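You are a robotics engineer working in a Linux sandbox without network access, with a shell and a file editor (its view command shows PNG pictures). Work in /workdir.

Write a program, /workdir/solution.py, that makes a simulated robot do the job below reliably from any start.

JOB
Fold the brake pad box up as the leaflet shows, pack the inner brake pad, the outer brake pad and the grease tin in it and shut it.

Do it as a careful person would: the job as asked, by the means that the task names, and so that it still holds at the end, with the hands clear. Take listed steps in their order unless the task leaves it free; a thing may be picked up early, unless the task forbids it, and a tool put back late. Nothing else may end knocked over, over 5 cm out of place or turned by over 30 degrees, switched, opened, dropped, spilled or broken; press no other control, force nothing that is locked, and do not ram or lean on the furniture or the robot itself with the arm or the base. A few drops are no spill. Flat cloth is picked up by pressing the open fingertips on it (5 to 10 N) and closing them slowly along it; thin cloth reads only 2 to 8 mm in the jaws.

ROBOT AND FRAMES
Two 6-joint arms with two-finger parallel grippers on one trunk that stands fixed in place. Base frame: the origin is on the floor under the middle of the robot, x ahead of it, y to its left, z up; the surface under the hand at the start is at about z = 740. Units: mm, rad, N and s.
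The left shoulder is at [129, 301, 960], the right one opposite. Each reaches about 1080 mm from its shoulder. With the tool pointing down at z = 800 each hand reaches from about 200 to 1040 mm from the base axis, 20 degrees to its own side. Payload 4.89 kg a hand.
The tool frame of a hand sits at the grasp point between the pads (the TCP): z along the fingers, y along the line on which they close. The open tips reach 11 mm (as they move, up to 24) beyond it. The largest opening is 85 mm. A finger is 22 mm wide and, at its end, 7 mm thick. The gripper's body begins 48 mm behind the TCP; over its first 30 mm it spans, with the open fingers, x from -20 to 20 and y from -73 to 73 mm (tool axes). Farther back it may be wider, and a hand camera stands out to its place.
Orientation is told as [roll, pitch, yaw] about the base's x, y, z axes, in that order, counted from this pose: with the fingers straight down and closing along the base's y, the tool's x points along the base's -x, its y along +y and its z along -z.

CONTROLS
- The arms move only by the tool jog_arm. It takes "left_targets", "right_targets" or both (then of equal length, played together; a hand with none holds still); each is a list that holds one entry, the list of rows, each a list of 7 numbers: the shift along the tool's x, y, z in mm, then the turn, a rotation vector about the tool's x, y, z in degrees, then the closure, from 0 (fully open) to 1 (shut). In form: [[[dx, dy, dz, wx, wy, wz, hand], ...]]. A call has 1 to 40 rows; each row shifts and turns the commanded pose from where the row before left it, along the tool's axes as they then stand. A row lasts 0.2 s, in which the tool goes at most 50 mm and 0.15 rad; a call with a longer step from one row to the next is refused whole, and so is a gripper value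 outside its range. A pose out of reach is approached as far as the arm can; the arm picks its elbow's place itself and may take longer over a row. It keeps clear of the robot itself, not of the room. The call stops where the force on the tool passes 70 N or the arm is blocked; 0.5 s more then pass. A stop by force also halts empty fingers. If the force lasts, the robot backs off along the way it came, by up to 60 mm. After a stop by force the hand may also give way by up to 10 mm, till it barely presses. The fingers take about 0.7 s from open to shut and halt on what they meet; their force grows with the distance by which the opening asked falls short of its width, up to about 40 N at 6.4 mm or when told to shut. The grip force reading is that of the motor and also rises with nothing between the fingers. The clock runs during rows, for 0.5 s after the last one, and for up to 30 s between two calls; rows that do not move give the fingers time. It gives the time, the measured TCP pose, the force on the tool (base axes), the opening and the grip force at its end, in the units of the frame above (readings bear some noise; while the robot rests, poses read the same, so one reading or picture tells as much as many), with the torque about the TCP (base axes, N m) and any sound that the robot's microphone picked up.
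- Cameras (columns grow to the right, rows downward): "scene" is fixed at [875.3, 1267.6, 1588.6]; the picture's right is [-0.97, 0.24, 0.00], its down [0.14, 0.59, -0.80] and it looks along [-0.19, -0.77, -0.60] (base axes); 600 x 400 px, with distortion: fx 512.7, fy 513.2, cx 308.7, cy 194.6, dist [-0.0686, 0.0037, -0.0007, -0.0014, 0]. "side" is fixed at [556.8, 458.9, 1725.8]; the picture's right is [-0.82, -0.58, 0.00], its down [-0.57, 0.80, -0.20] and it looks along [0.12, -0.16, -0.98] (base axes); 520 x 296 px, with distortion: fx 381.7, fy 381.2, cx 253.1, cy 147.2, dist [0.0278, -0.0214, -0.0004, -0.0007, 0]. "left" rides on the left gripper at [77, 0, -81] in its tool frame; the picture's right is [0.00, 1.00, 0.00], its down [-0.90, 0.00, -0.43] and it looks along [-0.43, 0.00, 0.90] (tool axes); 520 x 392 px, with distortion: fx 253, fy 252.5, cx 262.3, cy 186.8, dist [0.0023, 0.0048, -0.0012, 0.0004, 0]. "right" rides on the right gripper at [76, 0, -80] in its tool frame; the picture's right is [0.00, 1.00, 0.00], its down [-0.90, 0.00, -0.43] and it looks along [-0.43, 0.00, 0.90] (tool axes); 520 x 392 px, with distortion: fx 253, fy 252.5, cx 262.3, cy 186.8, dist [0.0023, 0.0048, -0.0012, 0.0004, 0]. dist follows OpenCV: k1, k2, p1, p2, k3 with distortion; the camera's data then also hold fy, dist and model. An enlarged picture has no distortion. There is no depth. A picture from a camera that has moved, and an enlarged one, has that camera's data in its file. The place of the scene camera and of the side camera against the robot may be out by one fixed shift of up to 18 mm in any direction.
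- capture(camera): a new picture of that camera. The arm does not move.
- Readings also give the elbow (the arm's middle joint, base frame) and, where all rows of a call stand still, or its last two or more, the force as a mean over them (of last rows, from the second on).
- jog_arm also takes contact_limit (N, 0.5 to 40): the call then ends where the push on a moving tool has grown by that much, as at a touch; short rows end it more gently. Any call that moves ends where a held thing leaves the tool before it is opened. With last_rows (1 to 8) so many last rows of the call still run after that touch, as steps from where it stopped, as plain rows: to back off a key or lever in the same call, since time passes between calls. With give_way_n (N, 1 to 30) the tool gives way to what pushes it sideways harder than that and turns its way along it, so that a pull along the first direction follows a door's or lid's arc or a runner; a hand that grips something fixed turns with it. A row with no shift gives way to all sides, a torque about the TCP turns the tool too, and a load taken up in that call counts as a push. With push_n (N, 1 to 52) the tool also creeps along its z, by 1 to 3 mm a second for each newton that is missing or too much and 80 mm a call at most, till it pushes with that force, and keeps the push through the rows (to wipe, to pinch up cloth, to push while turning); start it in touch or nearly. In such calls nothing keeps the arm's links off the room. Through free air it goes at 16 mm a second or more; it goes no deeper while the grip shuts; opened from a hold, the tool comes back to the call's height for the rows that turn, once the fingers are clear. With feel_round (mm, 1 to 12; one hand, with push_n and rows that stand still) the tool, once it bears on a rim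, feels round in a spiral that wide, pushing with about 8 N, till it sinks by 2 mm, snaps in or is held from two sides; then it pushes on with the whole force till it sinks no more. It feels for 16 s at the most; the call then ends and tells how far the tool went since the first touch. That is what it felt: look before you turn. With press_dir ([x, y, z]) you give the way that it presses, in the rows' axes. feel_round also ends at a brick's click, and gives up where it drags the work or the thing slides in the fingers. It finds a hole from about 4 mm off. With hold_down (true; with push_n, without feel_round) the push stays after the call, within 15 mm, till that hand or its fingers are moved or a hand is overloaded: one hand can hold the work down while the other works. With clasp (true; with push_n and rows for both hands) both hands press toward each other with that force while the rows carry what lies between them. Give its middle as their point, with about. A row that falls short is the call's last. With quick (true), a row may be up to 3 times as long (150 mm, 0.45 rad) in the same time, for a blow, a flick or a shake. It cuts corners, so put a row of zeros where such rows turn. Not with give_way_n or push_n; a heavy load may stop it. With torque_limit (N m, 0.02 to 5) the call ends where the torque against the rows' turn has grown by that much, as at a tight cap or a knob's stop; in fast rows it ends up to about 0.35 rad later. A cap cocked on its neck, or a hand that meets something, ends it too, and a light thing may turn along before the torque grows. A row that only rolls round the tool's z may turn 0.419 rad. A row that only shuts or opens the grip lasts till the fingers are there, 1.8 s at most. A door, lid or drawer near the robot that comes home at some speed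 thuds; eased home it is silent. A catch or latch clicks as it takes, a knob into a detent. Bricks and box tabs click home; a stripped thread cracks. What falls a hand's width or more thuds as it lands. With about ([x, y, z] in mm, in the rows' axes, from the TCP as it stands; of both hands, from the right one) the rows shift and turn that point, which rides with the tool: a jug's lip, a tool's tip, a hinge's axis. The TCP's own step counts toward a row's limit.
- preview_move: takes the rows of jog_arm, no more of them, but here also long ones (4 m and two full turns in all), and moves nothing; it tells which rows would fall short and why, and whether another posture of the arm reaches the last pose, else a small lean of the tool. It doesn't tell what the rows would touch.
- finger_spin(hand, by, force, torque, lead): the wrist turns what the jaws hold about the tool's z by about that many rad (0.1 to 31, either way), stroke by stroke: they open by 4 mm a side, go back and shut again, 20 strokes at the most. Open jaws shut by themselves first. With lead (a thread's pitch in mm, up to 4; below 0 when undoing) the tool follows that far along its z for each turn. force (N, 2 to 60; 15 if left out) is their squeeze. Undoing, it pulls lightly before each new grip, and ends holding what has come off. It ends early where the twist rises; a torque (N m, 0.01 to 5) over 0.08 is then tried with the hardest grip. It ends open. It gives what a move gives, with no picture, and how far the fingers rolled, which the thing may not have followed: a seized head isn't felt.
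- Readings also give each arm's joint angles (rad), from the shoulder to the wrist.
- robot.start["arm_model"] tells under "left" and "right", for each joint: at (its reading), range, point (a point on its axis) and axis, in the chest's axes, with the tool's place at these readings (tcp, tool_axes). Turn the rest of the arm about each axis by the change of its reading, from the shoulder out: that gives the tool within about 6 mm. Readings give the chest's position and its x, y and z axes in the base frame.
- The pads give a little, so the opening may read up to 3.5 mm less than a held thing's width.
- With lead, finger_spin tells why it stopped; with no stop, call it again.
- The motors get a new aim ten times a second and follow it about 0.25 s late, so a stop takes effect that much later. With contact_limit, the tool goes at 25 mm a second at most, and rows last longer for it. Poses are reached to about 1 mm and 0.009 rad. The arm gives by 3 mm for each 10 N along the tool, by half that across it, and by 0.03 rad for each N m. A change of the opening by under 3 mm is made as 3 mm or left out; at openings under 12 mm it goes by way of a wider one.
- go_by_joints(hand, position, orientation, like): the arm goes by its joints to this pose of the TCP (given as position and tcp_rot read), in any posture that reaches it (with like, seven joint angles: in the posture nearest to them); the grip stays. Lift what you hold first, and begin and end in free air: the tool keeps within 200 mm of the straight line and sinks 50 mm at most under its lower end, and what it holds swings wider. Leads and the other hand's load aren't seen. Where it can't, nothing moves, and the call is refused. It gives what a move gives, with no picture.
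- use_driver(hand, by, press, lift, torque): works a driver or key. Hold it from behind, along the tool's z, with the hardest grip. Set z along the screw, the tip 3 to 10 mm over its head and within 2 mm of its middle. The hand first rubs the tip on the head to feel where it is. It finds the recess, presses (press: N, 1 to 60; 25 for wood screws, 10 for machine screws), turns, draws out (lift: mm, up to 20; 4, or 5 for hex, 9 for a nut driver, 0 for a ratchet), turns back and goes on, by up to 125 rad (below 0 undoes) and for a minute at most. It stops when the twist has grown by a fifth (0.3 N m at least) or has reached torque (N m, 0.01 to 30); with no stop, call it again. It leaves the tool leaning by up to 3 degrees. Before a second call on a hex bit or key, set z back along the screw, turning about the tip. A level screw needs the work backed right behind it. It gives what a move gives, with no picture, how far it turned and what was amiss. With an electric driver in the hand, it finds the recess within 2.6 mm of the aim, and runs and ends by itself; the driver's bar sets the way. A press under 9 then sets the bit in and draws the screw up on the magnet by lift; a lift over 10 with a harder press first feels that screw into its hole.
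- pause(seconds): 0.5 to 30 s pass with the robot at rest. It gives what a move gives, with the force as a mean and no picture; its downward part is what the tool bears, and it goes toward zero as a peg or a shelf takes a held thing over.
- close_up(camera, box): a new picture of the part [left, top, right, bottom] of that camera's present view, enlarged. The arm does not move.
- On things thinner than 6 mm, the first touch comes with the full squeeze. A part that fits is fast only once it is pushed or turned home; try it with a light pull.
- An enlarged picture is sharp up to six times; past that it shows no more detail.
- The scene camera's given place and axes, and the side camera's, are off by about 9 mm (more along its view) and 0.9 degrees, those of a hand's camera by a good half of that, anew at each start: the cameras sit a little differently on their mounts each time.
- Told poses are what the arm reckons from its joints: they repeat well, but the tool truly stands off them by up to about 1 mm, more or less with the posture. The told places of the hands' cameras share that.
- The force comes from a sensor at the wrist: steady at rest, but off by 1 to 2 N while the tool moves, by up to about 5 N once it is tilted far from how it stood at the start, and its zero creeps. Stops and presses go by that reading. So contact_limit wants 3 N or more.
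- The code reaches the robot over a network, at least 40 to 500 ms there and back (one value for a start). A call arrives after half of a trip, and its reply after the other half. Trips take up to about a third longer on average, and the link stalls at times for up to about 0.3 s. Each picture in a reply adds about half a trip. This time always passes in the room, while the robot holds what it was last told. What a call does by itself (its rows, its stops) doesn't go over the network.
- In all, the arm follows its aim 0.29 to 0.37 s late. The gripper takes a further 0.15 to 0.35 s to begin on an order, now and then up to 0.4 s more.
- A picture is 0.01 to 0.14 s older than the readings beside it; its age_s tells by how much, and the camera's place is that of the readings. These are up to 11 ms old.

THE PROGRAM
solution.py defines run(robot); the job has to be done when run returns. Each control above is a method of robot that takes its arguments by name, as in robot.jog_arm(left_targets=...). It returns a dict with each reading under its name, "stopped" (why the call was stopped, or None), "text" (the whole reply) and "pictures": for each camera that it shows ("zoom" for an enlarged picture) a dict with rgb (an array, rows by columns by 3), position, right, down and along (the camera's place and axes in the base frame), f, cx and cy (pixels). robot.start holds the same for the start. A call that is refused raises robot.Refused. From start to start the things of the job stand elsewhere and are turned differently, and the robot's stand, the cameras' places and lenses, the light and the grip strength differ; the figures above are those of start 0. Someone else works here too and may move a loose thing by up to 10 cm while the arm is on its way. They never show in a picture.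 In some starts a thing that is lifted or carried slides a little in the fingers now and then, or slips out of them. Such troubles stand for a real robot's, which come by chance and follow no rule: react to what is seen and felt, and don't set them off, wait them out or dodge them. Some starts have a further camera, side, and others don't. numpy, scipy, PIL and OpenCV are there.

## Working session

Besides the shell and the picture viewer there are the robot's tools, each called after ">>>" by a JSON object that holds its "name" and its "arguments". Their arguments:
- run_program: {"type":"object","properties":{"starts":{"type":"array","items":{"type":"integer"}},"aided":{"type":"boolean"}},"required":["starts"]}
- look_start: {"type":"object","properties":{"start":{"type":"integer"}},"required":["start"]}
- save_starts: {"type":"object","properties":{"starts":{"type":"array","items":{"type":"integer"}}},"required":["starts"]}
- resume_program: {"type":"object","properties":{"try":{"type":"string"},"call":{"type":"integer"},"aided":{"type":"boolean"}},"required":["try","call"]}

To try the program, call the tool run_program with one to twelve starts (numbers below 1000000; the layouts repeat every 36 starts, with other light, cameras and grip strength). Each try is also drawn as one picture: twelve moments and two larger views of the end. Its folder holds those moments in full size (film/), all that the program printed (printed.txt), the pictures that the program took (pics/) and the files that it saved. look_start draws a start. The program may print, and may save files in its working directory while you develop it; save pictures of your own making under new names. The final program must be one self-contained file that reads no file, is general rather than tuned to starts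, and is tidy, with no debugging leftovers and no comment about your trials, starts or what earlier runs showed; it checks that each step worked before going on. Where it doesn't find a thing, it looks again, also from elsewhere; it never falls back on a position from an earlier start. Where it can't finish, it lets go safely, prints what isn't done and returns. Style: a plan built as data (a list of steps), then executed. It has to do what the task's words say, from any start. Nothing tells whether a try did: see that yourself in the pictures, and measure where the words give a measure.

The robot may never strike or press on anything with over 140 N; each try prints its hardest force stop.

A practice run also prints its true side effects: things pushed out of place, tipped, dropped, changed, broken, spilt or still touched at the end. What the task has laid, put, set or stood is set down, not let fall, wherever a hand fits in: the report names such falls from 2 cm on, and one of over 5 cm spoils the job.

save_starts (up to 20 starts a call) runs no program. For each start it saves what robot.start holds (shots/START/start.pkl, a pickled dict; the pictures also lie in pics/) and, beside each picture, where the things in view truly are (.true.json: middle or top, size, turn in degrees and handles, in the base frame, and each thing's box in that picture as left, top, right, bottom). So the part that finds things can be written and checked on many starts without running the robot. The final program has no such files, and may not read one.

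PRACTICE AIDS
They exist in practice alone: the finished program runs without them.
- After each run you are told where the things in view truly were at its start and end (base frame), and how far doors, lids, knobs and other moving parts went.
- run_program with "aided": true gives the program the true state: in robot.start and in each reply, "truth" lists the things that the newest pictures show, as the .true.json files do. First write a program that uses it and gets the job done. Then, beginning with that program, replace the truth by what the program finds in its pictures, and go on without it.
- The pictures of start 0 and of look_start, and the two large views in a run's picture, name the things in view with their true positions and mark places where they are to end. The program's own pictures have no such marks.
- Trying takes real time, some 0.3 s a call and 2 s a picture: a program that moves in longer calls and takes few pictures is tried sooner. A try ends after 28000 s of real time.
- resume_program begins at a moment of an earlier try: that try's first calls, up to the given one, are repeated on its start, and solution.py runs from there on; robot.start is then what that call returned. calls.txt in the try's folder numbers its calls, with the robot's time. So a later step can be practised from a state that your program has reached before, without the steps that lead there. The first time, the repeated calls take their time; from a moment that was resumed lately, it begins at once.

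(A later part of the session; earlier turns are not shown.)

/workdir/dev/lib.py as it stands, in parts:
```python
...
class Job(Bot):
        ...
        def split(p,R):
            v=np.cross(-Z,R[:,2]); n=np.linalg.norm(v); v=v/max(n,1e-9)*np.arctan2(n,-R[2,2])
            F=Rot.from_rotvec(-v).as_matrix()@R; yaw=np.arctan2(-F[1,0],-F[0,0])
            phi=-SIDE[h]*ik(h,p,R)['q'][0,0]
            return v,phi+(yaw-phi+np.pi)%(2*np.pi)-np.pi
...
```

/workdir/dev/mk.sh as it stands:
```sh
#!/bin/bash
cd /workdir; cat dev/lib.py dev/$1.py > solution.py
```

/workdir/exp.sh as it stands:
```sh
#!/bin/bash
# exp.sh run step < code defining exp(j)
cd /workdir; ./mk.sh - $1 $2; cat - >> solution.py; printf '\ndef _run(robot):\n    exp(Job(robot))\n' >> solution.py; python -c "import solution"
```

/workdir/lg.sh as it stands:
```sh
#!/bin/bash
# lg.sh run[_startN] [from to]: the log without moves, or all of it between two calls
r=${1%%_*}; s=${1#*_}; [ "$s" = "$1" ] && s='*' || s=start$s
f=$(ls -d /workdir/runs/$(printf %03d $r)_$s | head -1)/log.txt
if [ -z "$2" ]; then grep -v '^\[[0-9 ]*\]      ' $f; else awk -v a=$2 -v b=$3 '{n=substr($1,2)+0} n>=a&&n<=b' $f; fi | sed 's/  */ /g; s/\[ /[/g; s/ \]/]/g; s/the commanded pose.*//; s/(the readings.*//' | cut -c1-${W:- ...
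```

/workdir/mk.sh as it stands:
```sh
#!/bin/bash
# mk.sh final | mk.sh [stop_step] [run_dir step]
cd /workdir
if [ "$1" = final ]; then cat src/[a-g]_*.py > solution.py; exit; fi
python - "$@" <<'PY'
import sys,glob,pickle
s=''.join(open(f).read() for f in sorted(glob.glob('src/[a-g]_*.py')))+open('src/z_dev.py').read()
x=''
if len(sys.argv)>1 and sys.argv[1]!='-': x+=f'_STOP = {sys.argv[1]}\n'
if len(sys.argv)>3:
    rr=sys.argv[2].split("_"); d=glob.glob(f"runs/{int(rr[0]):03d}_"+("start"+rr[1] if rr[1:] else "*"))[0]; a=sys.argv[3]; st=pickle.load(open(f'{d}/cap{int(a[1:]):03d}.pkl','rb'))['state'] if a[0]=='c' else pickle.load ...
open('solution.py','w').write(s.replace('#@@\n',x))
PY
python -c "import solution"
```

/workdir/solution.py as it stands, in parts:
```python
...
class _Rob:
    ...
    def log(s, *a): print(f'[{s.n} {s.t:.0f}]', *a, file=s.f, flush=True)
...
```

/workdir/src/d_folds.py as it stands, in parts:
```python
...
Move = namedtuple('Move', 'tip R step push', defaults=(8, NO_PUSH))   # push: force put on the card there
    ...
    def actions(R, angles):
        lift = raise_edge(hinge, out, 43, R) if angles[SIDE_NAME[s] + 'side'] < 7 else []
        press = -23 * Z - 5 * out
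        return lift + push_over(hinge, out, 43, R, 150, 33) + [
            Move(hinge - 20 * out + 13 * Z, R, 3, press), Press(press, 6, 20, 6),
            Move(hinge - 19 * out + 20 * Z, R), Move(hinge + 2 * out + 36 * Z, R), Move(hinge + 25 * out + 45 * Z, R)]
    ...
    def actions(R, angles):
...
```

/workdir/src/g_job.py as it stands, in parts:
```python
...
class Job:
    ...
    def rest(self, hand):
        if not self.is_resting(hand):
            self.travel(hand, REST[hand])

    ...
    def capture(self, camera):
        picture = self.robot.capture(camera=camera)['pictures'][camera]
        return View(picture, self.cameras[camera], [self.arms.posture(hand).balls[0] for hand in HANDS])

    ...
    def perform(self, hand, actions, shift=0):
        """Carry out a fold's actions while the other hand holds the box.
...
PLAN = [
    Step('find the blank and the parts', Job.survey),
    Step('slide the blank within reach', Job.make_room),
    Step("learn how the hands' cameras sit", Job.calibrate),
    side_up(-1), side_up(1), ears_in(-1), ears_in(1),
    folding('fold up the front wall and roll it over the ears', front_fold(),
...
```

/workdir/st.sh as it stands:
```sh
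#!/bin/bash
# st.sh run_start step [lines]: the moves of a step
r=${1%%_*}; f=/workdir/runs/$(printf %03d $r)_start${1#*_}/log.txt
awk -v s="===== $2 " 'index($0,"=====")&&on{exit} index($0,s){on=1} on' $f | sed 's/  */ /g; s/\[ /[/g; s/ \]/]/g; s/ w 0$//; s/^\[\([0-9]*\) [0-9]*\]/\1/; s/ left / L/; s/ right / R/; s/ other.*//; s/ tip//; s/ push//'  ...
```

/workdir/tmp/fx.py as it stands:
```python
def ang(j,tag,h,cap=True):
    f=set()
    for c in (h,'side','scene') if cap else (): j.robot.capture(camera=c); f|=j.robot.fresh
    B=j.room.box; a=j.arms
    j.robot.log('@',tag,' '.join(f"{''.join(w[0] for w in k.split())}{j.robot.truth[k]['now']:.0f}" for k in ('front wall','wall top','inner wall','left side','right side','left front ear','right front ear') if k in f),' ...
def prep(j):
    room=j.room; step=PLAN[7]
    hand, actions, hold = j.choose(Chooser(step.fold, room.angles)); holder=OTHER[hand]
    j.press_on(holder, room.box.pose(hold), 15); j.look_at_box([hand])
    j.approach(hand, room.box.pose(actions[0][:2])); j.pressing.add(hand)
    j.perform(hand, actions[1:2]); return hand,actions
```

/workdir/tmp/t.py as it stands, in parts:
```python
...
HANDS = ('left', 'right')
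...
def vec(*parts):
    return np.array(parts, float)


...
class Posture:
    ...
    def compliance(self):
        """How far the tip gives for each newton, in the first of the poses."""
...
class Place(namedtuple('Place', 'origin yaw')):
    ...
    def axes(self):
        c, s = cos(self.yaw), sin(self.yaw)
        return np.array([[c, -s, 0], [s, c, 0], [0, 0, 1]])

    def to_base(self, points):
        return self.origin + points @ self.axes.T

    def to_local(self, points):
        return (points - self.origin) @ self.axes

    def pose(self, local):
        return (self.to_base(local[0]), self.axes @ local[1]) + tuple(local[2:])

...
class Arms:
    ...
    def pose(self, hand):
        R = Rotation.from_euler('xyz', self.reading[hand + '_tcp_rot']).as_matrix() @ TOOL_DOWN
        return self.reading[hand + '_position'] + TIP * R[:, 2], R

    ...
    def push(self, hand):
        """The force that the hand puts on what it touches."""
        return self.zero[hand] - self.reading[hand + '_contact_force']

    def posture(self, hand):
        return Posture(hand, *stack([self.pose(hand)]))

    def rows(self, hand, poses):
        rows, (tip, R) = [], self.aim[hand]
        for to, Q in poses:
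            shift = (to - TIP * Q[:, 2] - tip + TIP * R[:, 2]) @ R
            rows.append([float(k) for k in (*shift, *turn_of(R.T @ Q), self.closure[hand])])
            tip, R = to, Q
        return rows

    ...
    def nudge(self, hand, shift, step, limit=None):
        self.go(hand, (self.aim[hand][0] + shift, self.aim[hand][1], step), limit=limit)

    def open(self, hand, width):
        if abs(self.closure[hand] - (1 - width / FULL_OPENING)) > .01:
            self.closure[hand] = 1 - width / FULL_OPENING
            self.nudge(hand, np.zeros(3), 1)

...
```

```bash
cd /workdir; cat > tmp/shovestat.py <<'EOF'
import glob,re,sys
import numpy as np
lo=int(sys.argv[1])
for d in sorted(glob.glob('runs/*_start*')):
    if int(d.split('/')[1][:3])<lo: continue
    try: L=open(d+'/log.txt').read().split('\n')
    except: continue
    on=False; rows=[]; yaw=''
    for l in L:
        if '=====' in l: on='===== 7 ' in l
        m=re.match(r'\[\d+ \d+\]\s+(left|right) (\d+) tip \[(.*?)\] aim \[(.*?)\] push \[(.*?)\] other \[(.*?)\]',l)
        if on and m: rows.append((m[1],int(m[2]),*[np.array(m[i].split(),float) for i in (3,4,5,6)]))
        if on and 'SOUND' in l: rows.append(('S',0))
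        m=re.search(r'\] ([-\d.]+) err',l)
        if on and m and not yaw: yaw=m[1]
    for i in range(1,len(rows)-1):
        if 80<=rows[i][1]<=85:
            h=rows[i][0]; s=''
            for r in rows[i:]:
                if r[0]=='S': s+=' *'
                if r[0]!=h: continue
                s+=f' {-r[2][1]:.0f}/{r[2][2]:.0f}:{-r[4][1]:.0f}'
                if r[1]>20 and r is not rows[i]: break
            print(d[6:].replace('_start','_'),h[0],yaw,s); break
EOF
python tmp/shovestat.py 75
```

```text
75_22 l 110.5  33/4:2 34/4:5 35/3:7 38/3:7 39/3:10 40/3:16 43/4:15 45/4:16 48/5:15 * 56/7:28
75_24 l 102.2  31/4:2 32/4:5 34/3:6 36/2:7 39/3:5 39/3:15 40/3:19 45/4:15 47/5:15 * 55/10:26
75_25 r 330.6  31/6:2 32/5:6 35/4:7 38/3:8 39/3:12 40/3:19 42/4:16 45/4:16 48/4:14 * 55/10:33
75_26 l 96.2  31/5:2 33/4:5 34/4:5 36/3:6 37/3:10 39/3:14 39/3:19 44/4:15 46/4:16 50/4:15 * 55/12:28
75_27 l 98.2  32/4:2 34/4:5 36/4:6 38/3:6 39/3:8 40/3:14 41/3:18 45/4:16 47/4:15 50/5:14 * 57/9:26
75_28 l 106.3  29/5:3 31/4:6 33/4:8 36/4:6 37/3:9 39/4:12 39/4:18 43/5:16 45/6:16 48/6:16 * 55/8:26
75_29 l 121.4  32/6:3 34/5:5 36/4:6 38/4:7 39/3:10 39/3:13 40/4:18 45/5:16 48/6:15 * 56/10:24
75_30 l 113.2  32/4:2 33/3:5 35/3:6 38/3:6 39/3:9 40/3:15 41/3:18 45/4:15 47/4:16 50/5:15 * 56/8:20
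76_3 r 338.1  32/5:3 35/5:7 37/3:7 39/2:8 40/3:13 41/2:18 44/3:15 46/3:16 49/3:15 * 56/8:30
76_31 l 95.5  33/5:3 34/4:4 36/4:6 38/3:8 39/3:11 40/3:16 43/4:15 46/5:14 48/5:16 50/5:15 57/9:25
76_32 l 104.3  32/5:2 35/4:5 36/3:6 39/3:6 40/3:10 40/3:16 44/5:14 47/6:15 49/7:15 * 56/12:29
76_33 l 174.6  31/6:4 33/6:6 34/5:7 36/4:8 39/3:7 40/3:13 40/3:19 44/4:15 47/4:16 49/5:15 * 56/9:26
76_34 l 165.6  30/7:3 32/6:6 35/5:6 37/3:7 39/3:9 40/3:13 40/4:17 44/4:16 46/5:15 48/5:16 * 55/12:28
76_35 r 306.8  32/6:3 35/6:5 36/4:6 39/4:10 39/4:15 40/4:18 44/4:16 46/4:15 49/5:15 * 56/12:36
76_7 l 131.4  32/6:3 33/5:4 36/5:5 38/4:8 41/3:5 41/3:10 41/3:18 44/4:17 47/4:15 50/4:15 * 57/11:23
76_9 l 97.6  30/5:3 31/4:6 33/3:6 36/3:6 38/3:8 39/3:10 39/3:15 40/3:21 45/4:15 48/5:15 56/9:22
82_0 l 107.4  32/5:3 34/4:6 36/4:6 38/3:8 38/3:12 40/3:15 41/3:19 46/4:14 48/4:15 * 56/13:31
82_26 l 96.2  32/6:3 33/5:6 35/4:6 38/3:6 38/3:9 39/3:14 40/3:20 44/4:15 47/4:15 50/5:15 * 55/13:30
82_27 l 111.8  32/6:3 33/5:5 36/4:6 38/3:5 39/3:11 40/3:12 41/3:19 44/4:16 48/4:16 50/5:15 56/8:26
82_3 r 338.3  33/6:3 34/6:5 37/6:5 40/4:5 40/4:12 40/4:17 44/5:15 46/5:15 48/5:15 51/6:13 * 56/8:30
82_31 l 106.6  31/6:3 32/6:5 34/5:6 36/4:7 38/3:9 40/3:11 40/3:16 43/4:16 46/5:16 49/5:15 * 56/9:25
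82_33 l 172.4  33/6:3 34/5:5 36/5:6 38/3:6 40/3:9 40/3:16 43/4:16 46/4:14 48/4:14 50/4:15 * 56/10:27
82_35 r 307.8  32/6:3 35/4:5 37/3:6 39/3:9 39/3:16 42/3:15 44/3:14 47/4:14 49/4:14 * 56/11:35
82_8 l 182.9  31/5:3 33/4:5 36/4:5 39/4:6 39/4:11 39/4:18 43/5:16 45/5:14 48/5:13 * 55/10:31
85_36 l 108.2  31/5:2 33/4:6 35/4:6 38/3:7 39/3:10 39/3:17 43/6:14 46/6:15 48/7:16 * 56/12:29
85_37 l 125.8  32/6:3 34/5:6 36/4:6 38/3:7 40/2:7 41/3:11 41/3:16 44/3:16 47/4:15 50/5:16 * 58/11:26
85_38 l 101.1  34/5:3 35/4:5 37/3:6 39/3:8 40/3:12 40/4:18 45/5:15 47/6:15 50/6:16 56/10:30
85_40 r 350.6  31/6:3 33/6:7 36/5:8 39/3:9 40/3:13 40/3:18 43/4:16 46/4:15 49/4:15 * 56/10:29
85_41 l 121.5  30/6:3 32/5:4 34/4:5 36/3:6 38/3:8 39/3:9 40/3:16 42/4:18 46/5:13 48/5:15 * 55/11:29
85_42 r 278.0  33/6:3 35/6:5 37/5:6 40/4:6 40/5:12 40/4:17 44/5:15 47/5:14 49/5:14 * 58/9:32
85_46 l 104.0  34/4:-0 35/4:-1 38/5:-1 40/5:-0 43/5:-0 45/5:-0 48/5:-0 47/85:-1 184/75:-0
85_47 l 94.2  31/6:2 32/4:5 35/4:6 37/3:6 38/3:11 39/3:14 40/3:19 44/4:15 47/5:15 50/6:14 * 55/11:26
85_48 r 290.7  32/6:4 34/6:6 35/5:7 39/4:5 40/4:14 40/4:18 44/5:15 45/5:16 48/5:15 * 56/11:33
85_59 l 104.3  31/5:3 32/5:5 34/4:6 37/3:6 39/3:6 40/2:11 40/2:17 43/4:16 46/4:14 48/4:16 * 56/9:23
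85_62 l 94.9  32/4:3 34/4:5 36/3:7 39/3:6 39/3:11 40/3:19 43/4:15 46/5:16 49/4:14 * 56/10:28
85_68 l 106.4  33/6:0 35/6:0 38/6:0 41/6:0 43/6:0 46/6:0 48/6:0 48/85:0 183/76:0
91_104 l 105.3  32/6:3 33/4:6 36/4:7 38/3:7 40/3:7 40/4:12 41/4:18 46/6:15 48/7:16 50/7:17 * 57/11:23
91_39 r 336.9  33/6:3 34/6:6 36/5:6 39/4:6 40/4:12 41/4:18 44/5:15 47/5:15 49/5:16 * 56/12:34
91_43 l 131.2  33/5:4 34/4:6 36/3:6 39/2:7 40/2:10 41/3:16 42/3:19 45/4:16 48/4:15 51/4:16 * 57/10:28
91_44 l 182.0  33/6:2 34/5:4 36/5:6 39/4:6 39/4:14 40/4:19 43/5:15 46/5:15 48/5:15 * 55/12:30
91_45 l 113.3  30/6:2 32/5:4 34/4:6 36/3:6 37/3:8 39/3:10 39/3:15 41/3:19 44/5:17 48/6:15 * 55/8:24
91_49 r 52.0  32/4:4 33/4:6 35/4:7 37/3:8 39/3:9 39/3:14 42/4:16 45/4:16 48/5:15 * 55/10:27
91_50 l 109.6  29/4:3 31/4:6 33/3:8 35/2:8 38/3:6 39/3:13 40/3:16 44/4:15 46/5:15 49/6:14 55/9:20
91_51 l 198.9  32/6:3 33/5:5 35/5:7 38/3:8 39/4:12 40/4:17 43/4:15 46/5:16 48/5:15 * 55/8:27
91_52 r 304.8  32/7:2 34/6:5 36/6:5 38/5:8 39/5:14 40/5:18 43/5:15 46/6:13 48/6:15 * 56/11:31
91_53 l 145.6  32/7:3 34/6:6 36/5:6 38/4:6 39/4:11 39/4:17 42/6:16 45/6:16 47/6:16 50/6:15 56/12:32
91_54 l 142.9  31/6:3 32/5:5 34/5:6 37/4:5 38/4:9 38/4:15 39/3:19 43/5:16 46/5:15 49/5:14 * 54/12:28
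91_82 l 102.5  30/7:4 31/5:10 32/4:12 33/3:17 34/3:22 34/3:26 36/3:26 48/6:5 56/12:25
```

```bash
cd /workdir; ls runs/091_start82/film runs/091_start82/pics | head -80 | tr '\n' ' '; grep -n "brake pad box inner wall\|'inner wall'" src/b_box.py; sed -n 1,60p src/b_box.py
```

```text
runs/091_start82/film: 00_0s.png 01_29s.png 02_69s.png 03_108s.png 04_156s.png 05_226s.png 06_323s.png 07_460s.png 08_656s.png 09_769s.png 10_908s.png 11_1053s.png  runs/091_start82/pics: 000_left.json 000_left.png 000_right.json 000_right.png 000_scene.json 000_scene.png 000_side.json 000_side.png 001_scene.json 001_scene.png 002_right.json 002_right.png 003_left.json 003_left.png 004_side.json 004_side.png 025_right.json 025_right.png 044_right.json 044_right.png 073_left.json 073_left.png 089_right.json 089_right.png 093_left.json 093_left.png 096_left.json 096_left.png 098_left.json 098_left.png 102_right.json 102_right.png 104_right.json 104_right.png 106_right.json 106_right.png 117_right.json 117_right.png 145_left.json 145_left.png 155_left.json 155_left.png 178_right.json 178_right.png 187_right.json 187_right.png 206_left.json 206_left.png 215_left.json 215_left.png 234_right.json 234_right.png 242_left.json 242_left.png 290_right.json 290_right.png 297_left.json 297_left.png 309_left.json 309_left.png 320_left.json 320_left.png 361_right.json 361_right.png 369_right.json 19:        'inner wall': Panel('wall top', (0, -124), -Y, both_halves(


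# ---------------------------------------------------------------- the shapes of the box and the things

CARD = 3.
Panel = namedtuple('Panel', 'parent hinge out outline')


def both_halves(half):
    return half + [(-x, y) for x, y in reversed(half)]


def flat_panels():
    """Every panel of the flat blank: what it hangs on, its crease and its outline."""
    panels = {
        'floor': Panel(None, (0, 0), Y, both_halves([(91.5, -74), (91.5, 74)])),
        'front wall': Panel('floor', (0, -74), -Y, both_halves([(93, -117), (93, -78), (91.5, -74)])),
        'wall top': Panel('front wall', (0, -117), -Y, both_halves([(88.5, -124), (89, -117)])),
        'inner wall': Panel('wall top', (0, -124), -Y, both_halves(
            [(32, -164), (35, -167), (65, -167), (68, -164), (85.2, -164), (88.5, -124)])),
        'back wall': Panel('floor', (0, 74), Y, both_halves([(91.5, 74), (91.5, 117)])),
        'lid': Panel('back wall', (0, 117), Y, both_halves([(87, 117), (87, 255)])),
        'flap': Panel('lid', (0, 255), Y, both_halves([(81.5, 255), (70.5, 289.5)])),
    }
    for s, name in ((-1, 'left '), (1, 'right ')):
        for part, parent, hinge, out, outline in (
                ('side', 'floor', (91.5, 0), s * X, [(91.5, -70.7), (134.5, -70.7), (134.5, 70.7), (91.5, 70.7)]),
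                ('front ear', name + 'side', (0, -70.7), -Y,
                 [(94.5, -126), (121.5, -126), (132.3, -106), (132.3, -70.7), (94.5, -70.7)]),
                ('back ear', name + 'side', (0, 70.7), Y,
                 [(94.5, 70.7), (132.3, 70.7), (132.3, 100), (122, 120), (94.5, 120)]),
                ('wing', 'lid', (87, 0), s * X, [(87, 122), (94, 124), (100, 128), (107.5, 135.5), (115.4, 148),
                                                 (121.7, 161), (121.7, 234), (87, 248)])):
            panels[name + part] = Panel(parent, (s * hinge[0], hinge[1]), out, [(s * x, y) for x, y in outline[::s]])
    return panels


PANELS = flat_panels()
FLAT = {name: 0. for name in PANELS}
SIDE_NAME = {-1: 'left ', 1: 'right '}


def rim(outline, spacing):
    """Points along a counter-clockwise outline, with its direction at each."""
    points, along = [], []
    for a, b in zip(np.array(outline, float), np.roll(outline, -1, 0)):
        n = max(1, round(np.linalg.norm(b - a) / spacing))
        points += [a + (b - a) * (i + .5) / n for i in range(n)]
        along += [unit(b - a)] * n
    return np.array(points), np.array(along)


def raised(points, z):
    points = np.asarray(points, float)
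    return np.concatenate([points, np.full(points.shape[:-1] + (1,), float(z))], -1)


def fold(angles):
    """For each panel (R, t) that takes its flat points to where they are at these crease angles."""
    frames = {'floor': (np.eye(3), np.zeros(3))}
```

```bash
cd /workdir; ./lg.sh 91_82 212 244 | cut -c1-150 | sed -n '1,6p;14,22p'; cat runs/091_start82/calls.txt | sed -n 215,245p | cut -c1-100
```

```text
[212 537] left 11 tip [0.7 -174.1 12.] aim [-0.7 -167.3 8.7] push [1.6 19.1 -2.5] other [-0.8 -6.4 -43.8] w 0
[213 541] left 18 tip [1.1 -155.2 36.4] aim [0.5 -151.8 29.6] push [1. 9.7 -9.3] other [-1.2 -6.3 -43.9] w 0
[215 545] left 5 tip [1.3 -184. 35.9] aim [-0.1 -185.4 34.9] push [-0.4 -0.9 -0.4] other [-1.3 -6.3 -44.] w 0
[218 564] left 83 tip [1.4 -29.7 6.7] aim [0. -32.6 4.5] push [-0.6 -4. -2.] other [-0.9 -4.9 -43.4] w 0
[219 565] right 3 tip [-2.5 28.1 6.2] aim [-3.1 35.8 -19.1] push [-0. 9.9 -50.3] other [-0.2 -3.8 -2.1] w 0
[220 566] left 3 tip [1.2 -31. 4.9] aim [-0.4 -35.5 6.1] push [-3.1 -9.7 0.6] other [0.4 10.3 -50.5] w 0
[229 587] left 29 tip [1.9 -55.8 11.9] aim [3.6 -64.8 4.4] push [1.1 -26.9 -15.3] other [-0.6 13.9 -48.1] w 0
[231 594] left 29 tip [1.6 -56.2 10.8] aim [3.6 -64.8 4.4] push [1.8 -26.8 -15.6] other [-0.3 14.4 -48.6] w 0
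[233 598] left 6 tip [1.3 -48.7 8.8] aim [0. -48.6 9.] push [-1.1 -2.3 -0.1] other [-0.3 12.9 -49.7] w 0
[234 599] right 4 tip [-1.9 26.9 6.4] aim [-3. 27.9 -6.6] push [0.4 -0.3 -28.4] other [-1.2 -2.5 -0.2] w 0
[235 604] left 21 tip [4.4 -66.9 31.1] aim [2.5 -67.1 30.9] push [-0.2 -0.4 -0.9] other [0.3 -0.5 -28.6] w 0
[236 606] left 4 tip [4.4 -66.9 18.4] aim [2.5 -67.1 17.9] push [-0.5 -1.1 -0.8] other [0.2 -0.2 -28.6] w 0
[237 607] left 4 tip [3.9 -66.8 5.] aim [2.5 -67.1 4.8] push [2.2 -1.8 -2.6] other [-0.2 -0.3 -28.4] w 0
[238 608] left 3 tip [3.7 -68.1 3.2] aim [2.5 -67.1 -7.1] push [-2.8 -2.8 -21.] other [0.4 0. -28.2] w 0
[239 611] TROUBLE the fold doesn't go home ['carry_out', 'carry_out', 'do', '<lambda>', 'crease', 'perform']
215 545.2 s jog_arm
216 553.9 s jog_arm
217 562.6 s jog_arm
218 563.9 s jog_arm
219 565.2 s jog_arm
220 566.5 s jog_arm
221 567.6 s jog_arm
222 568.8 s jog_arm
223 569.9 s jog_arm
224 571.0 s jog_arm
225 572.1 s jog_arm
226 573.2 s jog_arm
227 579.3 s jog_arm
228 580.4 s pause
229 586.9 s jog_arm
230 588.0 s pause
231 594.5 s jog_arm
232 595.7 s pause
233 597.6 s jog_arm
234 599.1 s jog_arm
235 604.0 s jog_arm
236 605.5 s jog_arm
237 607.0 s jog_arm
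238 608.4 s jog_arm
239 611.0 s pause
240 613.7 s jog_arm
241 616.6 s jog_arm
242 622.3 s jog_arm
243 625.1 s jog_arm
244 625.2 s capture
245 629.1 s jog_arm
```

View /workdir/runs/091_start82/film.png

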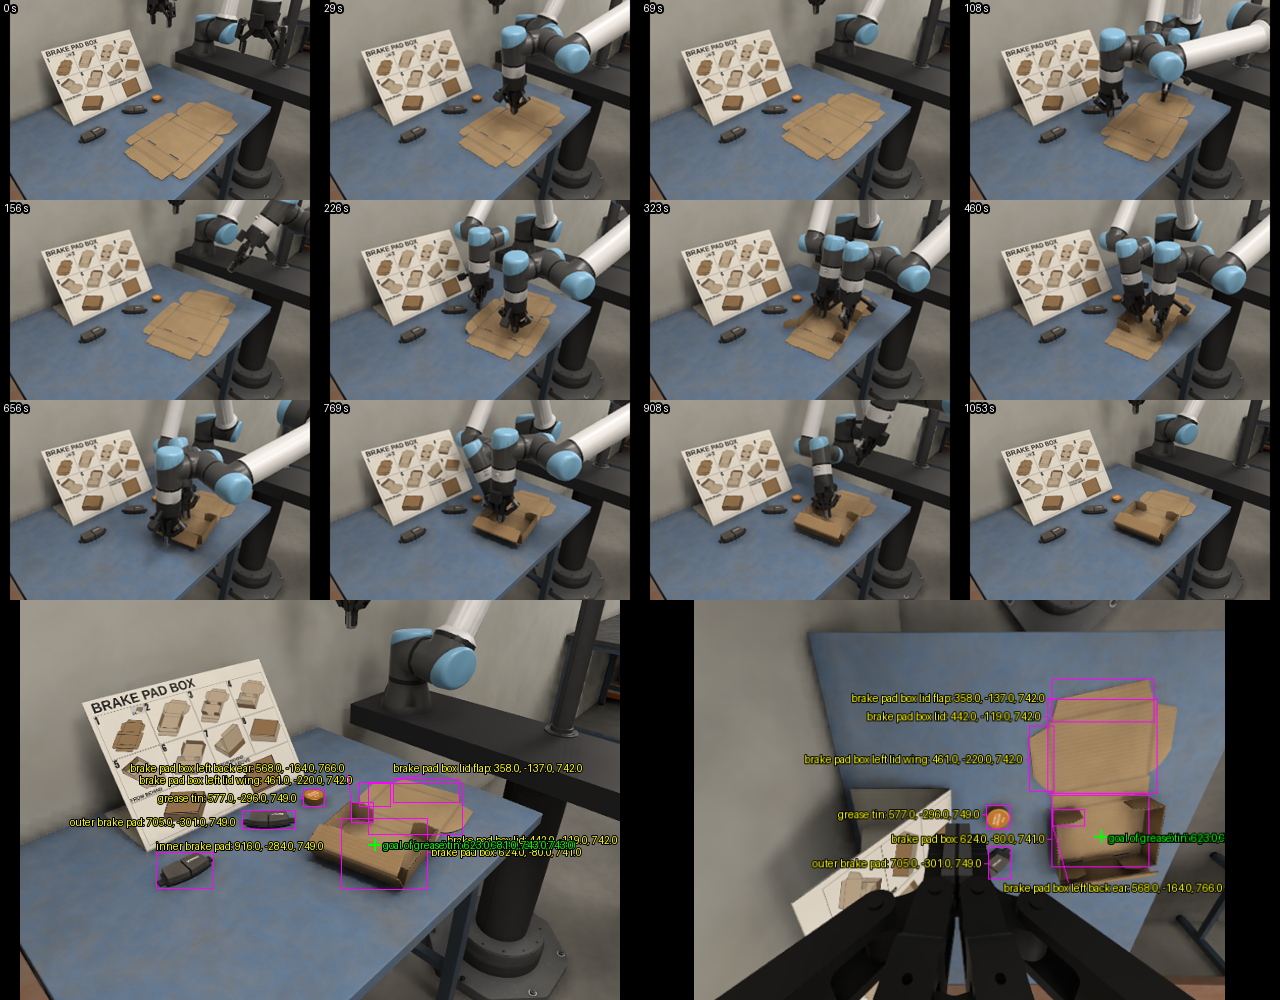

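```bash
cd /workdir; (cat tmp/fx.py; cat <<'EOF'
def exp(j):
    a=j.arms; B=j.room.box
    a.aim['left']=(B.to_base(vec(0,-32.6,4.5)),a.pose('left')[1])
    ang(j,'end of roll','left'); j.robot.capture(camera='right')
    j.robot.close_up(camera='side',box=[130,60,390,230])
    for k in range(7):
        a.nudge('left',-2.5*B.axes[:,1],1.5); ang(j,f'shove {k}','left')
EOF
) | ./exp.sh 91_82 7
```

```text
runs/091_start82 call 192
```

>>> {"name": "resume_program", "arguments": {"try": "091_start82", "call": 219, "aided": true}}

```text
start 82: the program ran to its end; ended at 578 s after 33 calls; force stops 0; side effects: pad box is still touched; pad box inner is still touched; picture: runs/092_start82/film.png
truly, at the start (base frame, mm): brake pad box middle [724.0, -54.0, 741.0], turned 91.0 degrees; inner brake pad middle [916.0, -284.0, 749.0], turned -2.0 degrees; brake pad box inside top [722.0, -54.0, 743.0], turned 91.0 degrees; outer brake pad middle [705.0, -301.0, 749.0], turned -43.0 degrees; grease tin middle [577.0, -296.0, 749.0], turned 173.0 degrees; brake pad box right lid wing middle [532.0, 45.0, 741.0], turned to 0.0 degrees (shut 90.0, open 0.0); brake pad box right back ear middle [626.0, 56.0, 741.0], turned to 0.0 degrees (shut 90.0, open 0.0); box leaflet middle [727.0, -484.0, 873.0], turned 180.0 degrees; brake pad box lid middle [537.0, -59.0, 741.0], turned to 0.0 degrees (shut 90.0, open 0.0); brake pad box right side middle [721.0, 59.0, 741.0], turned to 0.0 degrees (shut 90.0, open 0.0); brake pad box back wall middle [628.0, -56.0, 741.0], turned to -0.0 degrees (shut 90.0, open 0.0); brake pad box lid flap middle [451.0, -61.0, 741.0], turned to 0.0 degrees (shut 90.0, open 0.0); brake pad box left lid wing middle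 [537.0, -162.0, 741.0], turned to 0.0 degrees (shut 90.0, open 0.0); brake pad box left back ear middle [631.0, -169.0, 741.0], turned to 0.0 degrees (shut 90.0, open 0.0); brake pad box right front ear middle [819.0, 61.0, 741.0], turned to -0.0 degrees (shut 90.0, open 0.0); brake pad box left side middle [726.0, -167.0, 741.0], turned to 0.0 degrees (shut 90.0, open 0.0)
truly, at the end (base frame, mm): brake pad box middle [632.0, -77.0, 741.0], turned 102.0 degrees; inner brake pad middle [916.0, -284.0, 749.0], turned -2.0 degrees; brake pad box inside top [630.0, -77.0, 743.0], turned 102.0 degrees; outer brake pad middle [705.0, -301.0, 749.0], turned -43.0 degrees; grease tin middle [577.0, -296.0, 749.0], turned 173.0 degrees; brake pad box inner wall middle [691.0, -64.0, 773.0], turned to 117.0 degrees (shut 90.0, open 0.0); brake pad box front wall middle [705.0, -61.0, 763.0], turned to 87.0 degrees (shut 90.0, open 0.0); brake pad box wall top middle [704.0, -61.0, 788.0], turned to 30.8 degrees (shut 90.0, open 0.0); brake pad box back wall middle [538.0, -97.0, 741.0], turned to 0.3 degrees (shut 90.0, open 0.0); brake pad box right front ear middle [687.0, 0.0, 762.0], turned to 89.5 degrees (shut 90.0, open 0.0); brake pad box left back ear middle [575.0, -158.0, 763.0], turned to 86.9 degrees (shut 90.0, open 0.0); brake pad box left front ear middle [715.0, -124.0, 763.0], turned to 89.4 degrees (shut 90.0, open 0.0); brake pad box right back ear middle [547.0, -27.0, 762.0], turned to 86.5 degrees (shut 90.0, open 0.0); brake pad box right side middle [612.0, 12.0, 763.0], turned to 91.9 degrees (shut 90.0, open 0.0); brake pad box left side middle [651.0, -166.0, 763.0], turned to 90.5 degrees (shut 90.0, open 0.0); brake pad box lid middle [450.0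, -117.0, 742.0], turned to -0.2 degrees (shut 90.0, open 0.0)
truly, parts that move: brake pad box right lid wing turns from 90 (shut) to 0 (open) degrees: 0 at the start, 0 to 0.2 on the way, 0.2 at the end; brake pad box right back ear turns from 90 (shut) to 0 (open) degrees: 0 at the start, -78.9 to 156 on the way, 86.5 at the end; brake pad box lid turns from 90 (shut) to 0 (open) degrees: 0 at the start, -0.2 to 0.1 on the way, -0.2 at the end; brake pad box right side turns from 90 (shut) to 0 (open) degrees: 0 at the start, 0 to 161 on the way, 91.9 at the end; brake pad box back wall turns from 90 (shut) to 0 (open) degrees: -0 at the start, -0.1 to 0.3 on the way, 0.3 at the end; brake pad box lid flap turns from 90 (shut) to 0 (open) degrees: 0 at the start, 0 to 0.2 on the way, 0.1 at the end; brake pad box left lid wing turns from 90 (shut) to 0 (open) degrees: 0 at the start, 0 to 0.2 on the way, 0.2 at the end; brake pad box left back ear turns from 90 (shut) to 0 (open) degrees: 0 at the start, -78.9 to 158.1 on the way, 86.9 at the end
```

```bash
cd /workdir; grep '@' runs/092_start82/log.txt | cut -c1-150; ls runs/092_start82/pics | tail -12 | tr '\n' ' '
```

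```text
[195 565] @ end of roll fw82 wt61 iw74 ls90 rs92 lfe89 rfe89 tip [-29.3   6.4] F [-2.9 -1.6]
[201 567] @ shove 0 fw83 wt58 iw79 ls90 rs92 lfe89 rfe89 tip [-30.4   4.8] F [-7.6  0.3]
[205 569] @ shove 1 fw84 wt55 iw86 ls90 rs92 lfe89 rfe89 tip [-31.9   3.1] F [-9.  2.]
[209 571] @ shove 2 fw84 wt53 iw88 ls90 rs92 lfe89 rfe89 tip [-32.2   3.1] F [-13.4   2. ]
[213 572] @ shove 3 fw84 wt48 iw93 ls90 rs92 lfe89 rfe89 tip [-32.7   3. ] F [-18.8   1.2]
[217 574] @ shove 4 fw84 wt44 iw98 ls90 rs92 lfe89 rfe89 tip [-33.2   3. ] F [-23.    0.1]
[221 576] @ shove 5 fw85 wt39 iw104 ls90 rs92 lfe89 rfe89 tip [-34.3   2.9] F [-28.9  -0.3]
[225 577] @ shove 6 fw87 wt31 iw116 ls90 rs92 lfe89 rfe90 tip [-36.3   3. ] F [-29.6  -0.2]
291_left.json 291_left.png 292_side.json 292_side.png 293_scene.json 293_scene.png 295_left.json 295_left.png 296_side.json 296_side.png 297_scene.json 297_scene.png 
```

```bash
cd /workdir; cat > tmp/fx2.py <<'EOF'
def roll_moves(j,hand):
    B=j.room.box; R=B.axes.T@j.arms.pose(hand)[1]; f=PLAN[7].fold
    R=min(f.facings,key=lambda Q:np.linalg.norm(Q-R))
    acts=f.actions(R,{**j.room.angles,'wall top':20})
    k=[i for i,x in enumerate(acts) if isinstance(x,Brace)][0]
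    return acts[:k],acts[k:]
EOF
(cat tmp/fx.py tmp/fx2.py; cat <<'EOF'
def exp(j):
    a=j.arms; B=j.room.box; h='left'
    a.aim[h]=a.pose(h); mv,rest=roll_moves(j,h); sh=-.6*B.axes[:,1]
    ang(j,'after lift',h)
    j.perform(h,mv[:4],sh)
    for m in mv[4:]:
        j.perform(h,[m],sh); ang(j,str(m.tip[1:]),h)
EOF
) | ./exp.sh 91_82 7
```

```text
runs/091_start82 call 192
```

>>> {"name": "resume_program", "arguments": {"try": "091_start82", "call": 215, "aided": true}}

```text
start 82: the program ran to its end; ended at 580 s after 56 calls; force stops 0; side effects: pad box is still touched; picture: runs/093_start82/film.png
truly, at the start (base frame, mm): brake pad box middle [724.0, -54.0, 741.0], turned 91.0 degrees; inner brake pad middle [916.0, -284.0, 749.0], turned -2.0 degrees; brake pad box inside top [722.0, -54.0, 743.0], turned 91.0 degrees; outer brake pad middle [705.0, -301.0, 749.0], turned -43.0 degrees; grease tin middle [577.0, -296.0, 749.0], turned 173.0 degrees; brake pad box right lid wing middle [532.0, 45.0, 741.0], turned to 0.0 degrees (shut 90.0, open 0.0); brake pad box right back ear middle [626.0, 56.0, 741.0], turned to 0.0 degrees (shut 90.0, open 0.0); box leaflet middle [727.0, -484.0, 873.0], turned 180.0 degrees; brake pad box lid middle [537.0, -59.0, 741.0], turned to 0.0 degrees (shut 90.0, open 0.0); brake pad box right side middle [721.0, 59.0, 741.0], turned to 0.0 degrees (shut 90.0, open 0.0); brake pad box back wall middle [628.0, -56.0, 741.0], turned to -0.0 degrees (shut 90.0, open 0.0); brake pad box lid flap middle [451.0, -61.0, 741.0], turned to 0.0 degrees (shut 90.0, open 0.0); brake pad box left lid wing middle [537.0, -162.0, 741.0], turned to 0.0 degrees (shut 90.0, open 0.0); brake pad box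 left back ear middle [631.0, -169.0, 741.0], turned to 0.0 degrees (shut 90.0, open 0.0); brake pad box right front ear middle [819.0, 61.0, 741.0], turned to -0.0 degrees (shut 90.0, open 0.0); brake pad box left side middle [726.0, -167.0, 741.0], turned to 0.0 degrees (shut 90.0, open 0.0)
truly, at the end (base frame, mm): brake pad box middle [631.0, -77.0, 741.0], turned 102.0 degrees; inner brake pad middle [916.0, -284.0, 749.0], turned -2.0 degrees; brake pad box inside top [629.0, -77.0, 743.0], turned 102.0 degrees; outer brake pad middle [705.0, -301.0, 749.0], turned -43.0 degrees; grease tin middle [577.0, -296.0, 749.0], turned 173.0 degrees; brake pad box front wall middle [717.0, -58.0, 758.0], turned to 51.3 degrees (shut 90.0, open 0.0); brake pad box back wall middle [537.0, -97.0, 741.0], turned to 0.3 degrees (shut 90.0, open 0.0); brake pad box inner wall middle [721.0, -57.0, 800.0], turned to 49.1 degrees (shut 90.0, open 0.0); brake pad box wall top middle [731.0, -55.0, 778.0], turned to 21.4 degrees (shut 90.0, open 0.0); brake pad box left back ear middle [575.0, -158.0, 763.0], turned to 86.9 degrees (shut 90.0, open 0.0); brake pad box right front ear middle [687.0, 0.0, 762.0], turned to 88.4 degrees (shut 90.0, open 0.0); brake pad box left front ear middle [715.0, -124.0, 763.0], turned to 87.4 degrees (shut 90.0, open 0.0); brake pad box right back ear middle [546.0, -28.0, 762.0], turned to 86.5 degrees (shut 90.0, open 0.0); brake pad box right side middle [612.0, 12.0, 763.0], turned to 91.8 degrees (shut 90.0, open 0.0); brake pad box left side middle [650.0, -166.0, 763.0], turned to 90.4 degrees (shut 90.0, open 0.0); brake pad box lid middle [449.0, -117.0, 742.0], turned to -0.2 degrees (shut 90.0, open 0.0)
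truly, parts that move: brake pad box right lid wing turns from 90 (shut) to 0 (open) degrees: 0 at the start, 0 to 0.2 on the way, 0.2 at the end; brake pad box right back ear turns from 90 (shut) to 0 (open) degrees: 0 at the start, -78.9 to 156 on the way, 86.5 at the end; brake pad box lid turns from 90 (shut) to 0 (open) degrees: 0 at the start, -0.2 to 0.1 on the way, -0.2 at the end; brake pad box right side turns from 90 (shut) to 0 (open) degrees: 0 at the start, 0 to 161 on the way, 91.8 at the end; brake pad box back wall turns from 90 (shut) to 0 (open) degrees: -0 at the start, -0.1 to 0.3 on the way, 0.3 at the end; brake pad box lid flap turns from 90 (shut) to 0 (open) degrees: 0 at the start, 0 to 0.2 on the way, 0.1 at the end; brake pad box left lid wing turns from 90 (shut) to 0 (open) degrees: 0 at the start, 0 to 0.2 on the way, 0.2 at the end; brake pad box left back ear turns from 90 (shut) to 0 (open) degrees: 0 at the start, -78.9 to 158.1 on the way, 86.9 at the end
```

```bash
cd /workdir; grep '@' runs/093_start82/log.txt | sed 's/ls9.*tip/tip/' | cut -c1-150
```

```text
[195 545] @ after lift fw0 wt6 iw21 tip [-183.5   35.9] F [0.  0.1]
[200 550] @ [-167.    8.] fw1 wt7 iw25 tip [-169.     8.3] F [ 4.5 -0.2]
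[204 552] @ [-161.   14.] fw0 wt11 iw34 tip [-163.4   15.5] F [ 5.8 -1.8]
[208 554] @ [-151.   24.] fw3 wt16 iw43 tip [-153.5   25.7] F [ 5.5 -2.1]
[212 557] @ [-136.   38.] fw11 wt18 iw54 tip [-138.2   38.2] F [4.1 0.1]
[216 559] @ [-121.   50.] fw26 wt19 iw55 tip [-124.2   50.6] F [ 4.9 -0.8]
[220 562] @ [-106.   59.] fw43 wt19 iw56 tip [-108.5   59.7] F [ 4.3 -0.6]
[224 564] @ [-89.  63.] fw59 wt18 iw55 tip [-91.5  64.6] F [ 3.4 -3.4]
[228 567] @ [-73.  62.] fw74 wt18 iw57 tip [-75.1  63.7] F [ 2.2 -3.3]
[232 569] @ [-61.  57.] fw86 wt18 iw61 tip [-61.6  58.7] F [ 0.8 -3.7]
[236 571] @ [-52.  50.] fw91 wt22 iw68 tip [-54.2  52.2] F [ 3.7 -6.2]
[240 574] @ [-33.  38.] fw91 wt43 iw72 tip [-33.7  40.1] F [ 0.7 -5. ]
[244 576] @ [-32.  30.] fw91 wt44 iw84 tip [-32.9  31.7] F [-0.  -4.7]
[248 579] @ [-32.    4.5] fw51 wt21 iw49 tip [-32.9   3.7] F [0.4 0.2]
```

```bash
cd /workdir; cat > tmp/e1.py <<'EOF'
def exp(j):
    a=j.arms; B=j.room.box; h=HAND
    a.aim[h]=a.pose(h); mv,rest=roll_moves(j,h); sh=SH*B.axes[:,1]; R=mv[0].R
    ang(j,'after lift',h)
    j.perform(h,mv[:12],sh); ang(j,str(mv[11].tip[1:]),h)
    for y,z,f in ((-61,57,0),(-57,52,3),(-56,46,20),(-50,42.5,12),(-45,38,6),(-40,32,4),(-35,24,3),(-32,15,2),(-32,4.5,0)):
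        j.perform(h,[Move(vec(0,y,z),R,3,-f*Z)],sh); ang(j,f'{y} {z}',h)
    j.perform(h,rest[:2],sh); ang(j,'shoved',h)
    j.perform(h,rest[2:],sh); ang(j,f'end {a.clicks}',h)
EOF
(cat tmp/fx.py tmp/fx2.py tmp/e1.py; echo "HAND='left';SH=-.6") | ./exp.sh 91_82 7
```

```text
runs/091_start82 call 192
```

>>> {"name": "resume_program", "arguments": {"try": "091_start82", "call": 215, "aided": true}}

```text
start 82: the program ran to its end; ended at 577 s after 45 calls; force stops 0; side effects: pad box is still touched; pad box inner is still touched; picture: runs/094_start82/film.png
truly, at the start (base frame, mm): brake pad box middle [724.0, -54.0, 741.0], turned 91.0 degrees; inner brake pad middle [916.0, -284.0, 749.0], turned -2.0 degrees; brake pad box inside top [722.0, -54.0, 743.0], turned 91.0 degrees; outer brake pad middle [705.0, -301.0, 749.0], turned -43.0 degrees; grease tin middle [577.0, -296.0, 749.0], turned 173.0 degrees; brake pad box right lid wing middle [532.0, 45.0, 741.0], turned to 0.0 degrees (shut 90.0, open 0.0); brake pad box right back ear middle [626.0, 56.0, 741.0], turned to 0.0 degrees (shut 90.0, open 0.0); box leaflet middle [727.0, -484.0, 873.0], turned 180.0 degrees; brake pad box lid middle [537.0, -59.0, 741.0], turned to 0.0 degrees (shut 90.0, open 0.0); brake pad box right side middle [721.0, 59.0, 741.0], turned to 0.0 degrees (shut 90.0, open 0.0); brake pad box back wall middle [628.0, -56.0, 741.0], turned to -0.0 degrees (shut 90.0, open 0.0); brake pad box lid flap middle [451.0, -61.0, 741.0], turned to 0.0 degrees (shut 90.0, open 0.0); brake pad box left lid wing middle [537.0, -162.0, 741.0], turned to 0.0 degrees (shut 90.0, open 0.0); brake pad box left back ear middle [631.0, -169.0, 741.0],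 turned to 0.0 degrees (shut 90.0, open 0.0); brake pad box right front ear middle [819.0, 61.0, 741.0], turned to -0.0 degrees (shut 90.0, open 0.0); brake pad box left side middle [726.0, -167.0, 741.0], turned to 0.0 degrees (shut 90.0, open 0.0)
truly, at the end (base frame, mm): brake pad box middle [631.0, -77.0, 741.0], turned 102.0 degrees; inner brake pad middle [916.0, -284.0, 749.0], turned -2.0 degrees; brake pad box inside top [629.0, -77.0, 743.0], turned 102.0 degrees; outer brake pad middle [705.0, -301.0, 749.0], turned -43.0 degrees; grease tin middle [577.0, -296.0, 749.0], turned 173.0 degrees; brake pad box inner wall middle [687.0, -65.0, 770.0], turned to 69.0 degrees (shut 90.0, open 0.0); brake pad box front wall middle [705.0, -61.0, 763.0], turned to 85.9 degrees (shut 90.0, open 0.0); brake pad box wall top middle [703.0, -61.0, 786.0], turned to 75.4 degrees (shut 90.0, open 0.0); brake pad box back wall middle [537.0, -98.0, 741.0], turned to 0.3 degrees (shut 90.0, open 0.0); brake pad box left back ear middle [575.0, -158.0, 762.0], turned to 86.9 degrees (shut 90.0, open 0.0); brake pad box right front ear middle [687.0, 0.0, 762.0], turned to 89.5 degrees (shut 90.0, open 0.0); brake pad box left front ear middle [714.0, -125.0, 763.0], turned to 89.4 degrees (shut 90.0, open 0.0); brake pad box right back ear middle [546.0, -28.0, 762.0], turned to 86.5 degrees (shut 90.0, open 0.0); brake pad box right side middle [612.0, 12.0, 763.0], turned to 91.9 degrees (shut 90.0, open 0.0); brake pad box left side middle [651.0, -166.0, 763.0], turned to 90.5 degrees (shut 90.0, open 0.0); brake pad box lid middle [449.0, -117.0, 742.0], turned to -0.2 degrees (shut 90.0, open 0.0)
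truly, parts that move: brake pad box right lid wing turns from 90 (shut) to 0 (open) degrees: 0 at the start, 0 to 0 on the way, 0 at the end; brake pad box right back ear turns from 90 (shut) to 0 (open) degrees: 0 at the start, 0 to 86.5 on the way, 86.5 at the end; brake pad box lid turns from 90 (shut) to 0 (open) degrees: 0 at the start, -0.2 to 0 on the way, -0.2 at the end; brake pad box right side turns from 90 (shut) to 0 (open) degrees: 0 at the start, 0 to 92.1 on the way, 91.9 at the end; brake pad box back wall turns from 90 (shut) to 0 (open) degrees: -0 at the start, -0 to 0.3 on the way, 0.3 at the end; brake pad box lid flap turns from 90 (shut) to 0 (open) degrees: 0 at the start, 0 to 0 on the way, 0 at the end; brake pad box left lid wing turns from 90 (shut) to 0 (open) degrees: 0 at the start, 0 to 0 on the way, 0 at the end; brake pad box left back ear turns from 90 (shut) to 0 (open) degrees: 0 at the start, 0 to 86.9 on the way, 86.9 at the end
^^^^^^^^^^^^^^^
  File "solution.py", line 1763, in perform
    arms.settle(OTHER[hand], box.axes @ action.push)
    ~~~~~~~~~~~^^^^^^^^^^^^^^^^^^^^^^^^^^^^^^^^^^^^^
  File "solution.py", line 1382, in settle
    self.nudge(hand, give @ missing, 4)
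    ~~~~~~~~~~^^^^^^^^^^^^^^^^^^^^^^^^^
  File "solution.py", line 1357, in nudge
    self.go(hand, (self.aim[hand][0] + shift, self.aim[hand][1], step), limit=limit)
    ~~~~~~~^^^^^^^^^^^^^^^^^^^^^^^^^^^^^^^^^^^^^^^^^^^^^^^^^^^^^^^^^^^^^^^^^^^^^^^^^
  File "solution.py", line 1347, in go
    self.play({hand: steps_to(self.aim[hand], moves)}, limit)
    ~~~~~~~~~^^^^^^^^^^^^^^^^^^^^^^^^^^^^^^^^^^^^^^^^^^^^^^^^
  File "solution.py", line 2096, in new
    out = old(self, *a, **k)
  File "solution.py", line 1344, in play
    raise Trouble(self.reading['stopped'] or 'an arm fell short of its aim')
<run_path>.Trouble: an arm fell short of its aim
```

```bash
cd /workdir; grep '@\|TROUB' runs/094_start82/log.txt | cut -c1-150;  ./lg.sh 91_104 | grep "===== [78]"; ./st.sh 91_104 7 30 | grep -n "L18" -A3
```

```text
[195 545] @ after lift fw0 wt6 iw21 ls92 rs92 lfe86 rfe88 tip [-183.5   35.9] F [0.  0.1]
[200 558] @ [-73.  62.] fw75 wt19 iw54 ls90 rs92 lfe89 rfe89 tip [-75.   64.1] F [ 2.2 -3.5]
[204 560] @ -61 57 fw86 wt19 iw58 ls90 rs92 lfe89 rfe90 tip [-62.5  59.3] F [ 0.9 -4.9]
[208 562] @ -57 52 fw90 wt19 iw70 ls90 rs92 lfe90 rfe90 tip [-57.2  52.4] F [-0.2 -6.4]
[212 564] @ -56 46 fw90 wt30 iw63 ls90 rs92 lfe90 rfe90 tip [-56.2  51. ] F [ -2.  -32.1]
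[216 566] @ -50 42.5 fw83 wt72 iw62 ls90 rs92 lfe89 rfe89 tip [-50.2  40.5] F [ -0.2 -10.7]
[220 568] @ -45 38 fw84 wt72 iw62 ls90 rs92 lfe89 rfe89 tip [-45.   36.5] F [-0.8 -6. ]
[224 570] @ -40 32 fw84 wt72 iw64 ls90 rs92 lfe89 rfe89 tip [-40.2  31.7] F [-0.9 -4.7]
[228 572] @ -35 24 fw85 wt75 iw66 ls90 rs92 lfe89 rfe90 tip [-35.1  23.7] F [-0.3 -2.9]
[232 573] @ -32 15 fw86 wt78 iw66 ls90 rs92 lfe89 rfe90 tip [-31.6  14.5] F [-1.9 -1.2]
[236 575] @ -32 4.5 fw86 wt75 iw69 ls90 rs92 lfe89 rfe90 tip [-32.    4.4] F [-2.5 -1. ]
[237 577] TROUBLE an arm fell short of its aim ['perform', 'settle', 'nudge', 'go', 'play']
    arms.settle(OTHER[hand], box.axes @ action.push)
    self.nudge(hand, give @ missing, 4)
[241 628] ===== 7 fold up the front wall and roll it over the ears
[290 746] ===== 8 fold the lid's left wing
20:261 L18 [1.4 -157.2 36.1] aim [1.6 -151.7 29.6] [-0.6 12.7 -9.7]
21-263 L5 [0.4 -184.7 34.7] aim [1.2 -185.3 33.9] [0. 0.1 0.5]
22-266 L83 [-1.2 -31.7 5.8] aim [0. -33.3 4.5] [-0. -2.8 -2.5]
23-267 R3 [-33.9 28.4 4.8] aim [-33.8 37.4 -22.5] [1.7 9.3 -50.4]
```

```bash
cd /workdir; cat >> tmp/fx2.py <<'EOF'
def adopt(j):
    a=j.arms
    for h in HANDS:
        a.zero[h]=np.zeros(3); t,R=a.pose(h); a.aim[h]=(t+a.posture(h).compliance()@a.push(h)*(np.linalg.norm(a.push(h))>4),R)
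def shove_logged(j,h,sh,end=-47):
    arms, box = j.arms, j.room.box
    give, arms.clicks = arms.posture(h).compliance(), 0
    for k in range(16):
        _, back, up = arms.push(h) @ box.axes
        if k%2==0: ang(j,f'shove {k}',h)
        if box.to_local(arms.pose(h)[0] - sh)[1] < end or back<-32: break
        arms.nudge(h, -2.5 * box.axes[:, 1] + give @ Z * np.clip(-.15 * back - up, -4, 6), 1.5)
EOF
cat > tmp/e1.py <<'EOF'
def exp(j):
    a=j.arms; B=j.room.box; h=HAND
    adopt(j); mv,rest=roll_moves(j,h); sh=SH*B.axes[:,1]; R=mv[0].R
    ang(j,'after lift',h)
    j.perform(h,mv[:12],sh); ang(j,str(mv[11].tip[1:]),h)
    for y,z,f in ((-61,57,0),(-56,50,5),(-50,42,12),(-45,37,6),(-40,31,4),(-35,23,3),(-32,15,2),(-32,4.5,0)):
        j.perform(h,[Move(vec(0,y,z),R,3,-f*Z)],sh); ang(j,f'{y} {z}',h)
    j.perform(h,rest[:1],sh); shove_logged(j,h,sh); ang(j,'shoved',h)
    j.perform(h,rest[2:],sh); ang(j,f'end {a.clicks}',h)
EOF
(cat tmp/fx.py tmp/fx2.py tmp/e1.py; echo "HAND='left';SH=-.6") | ./exp.sh 91_82 7
```

```text
runs/091_start82 call 192
```

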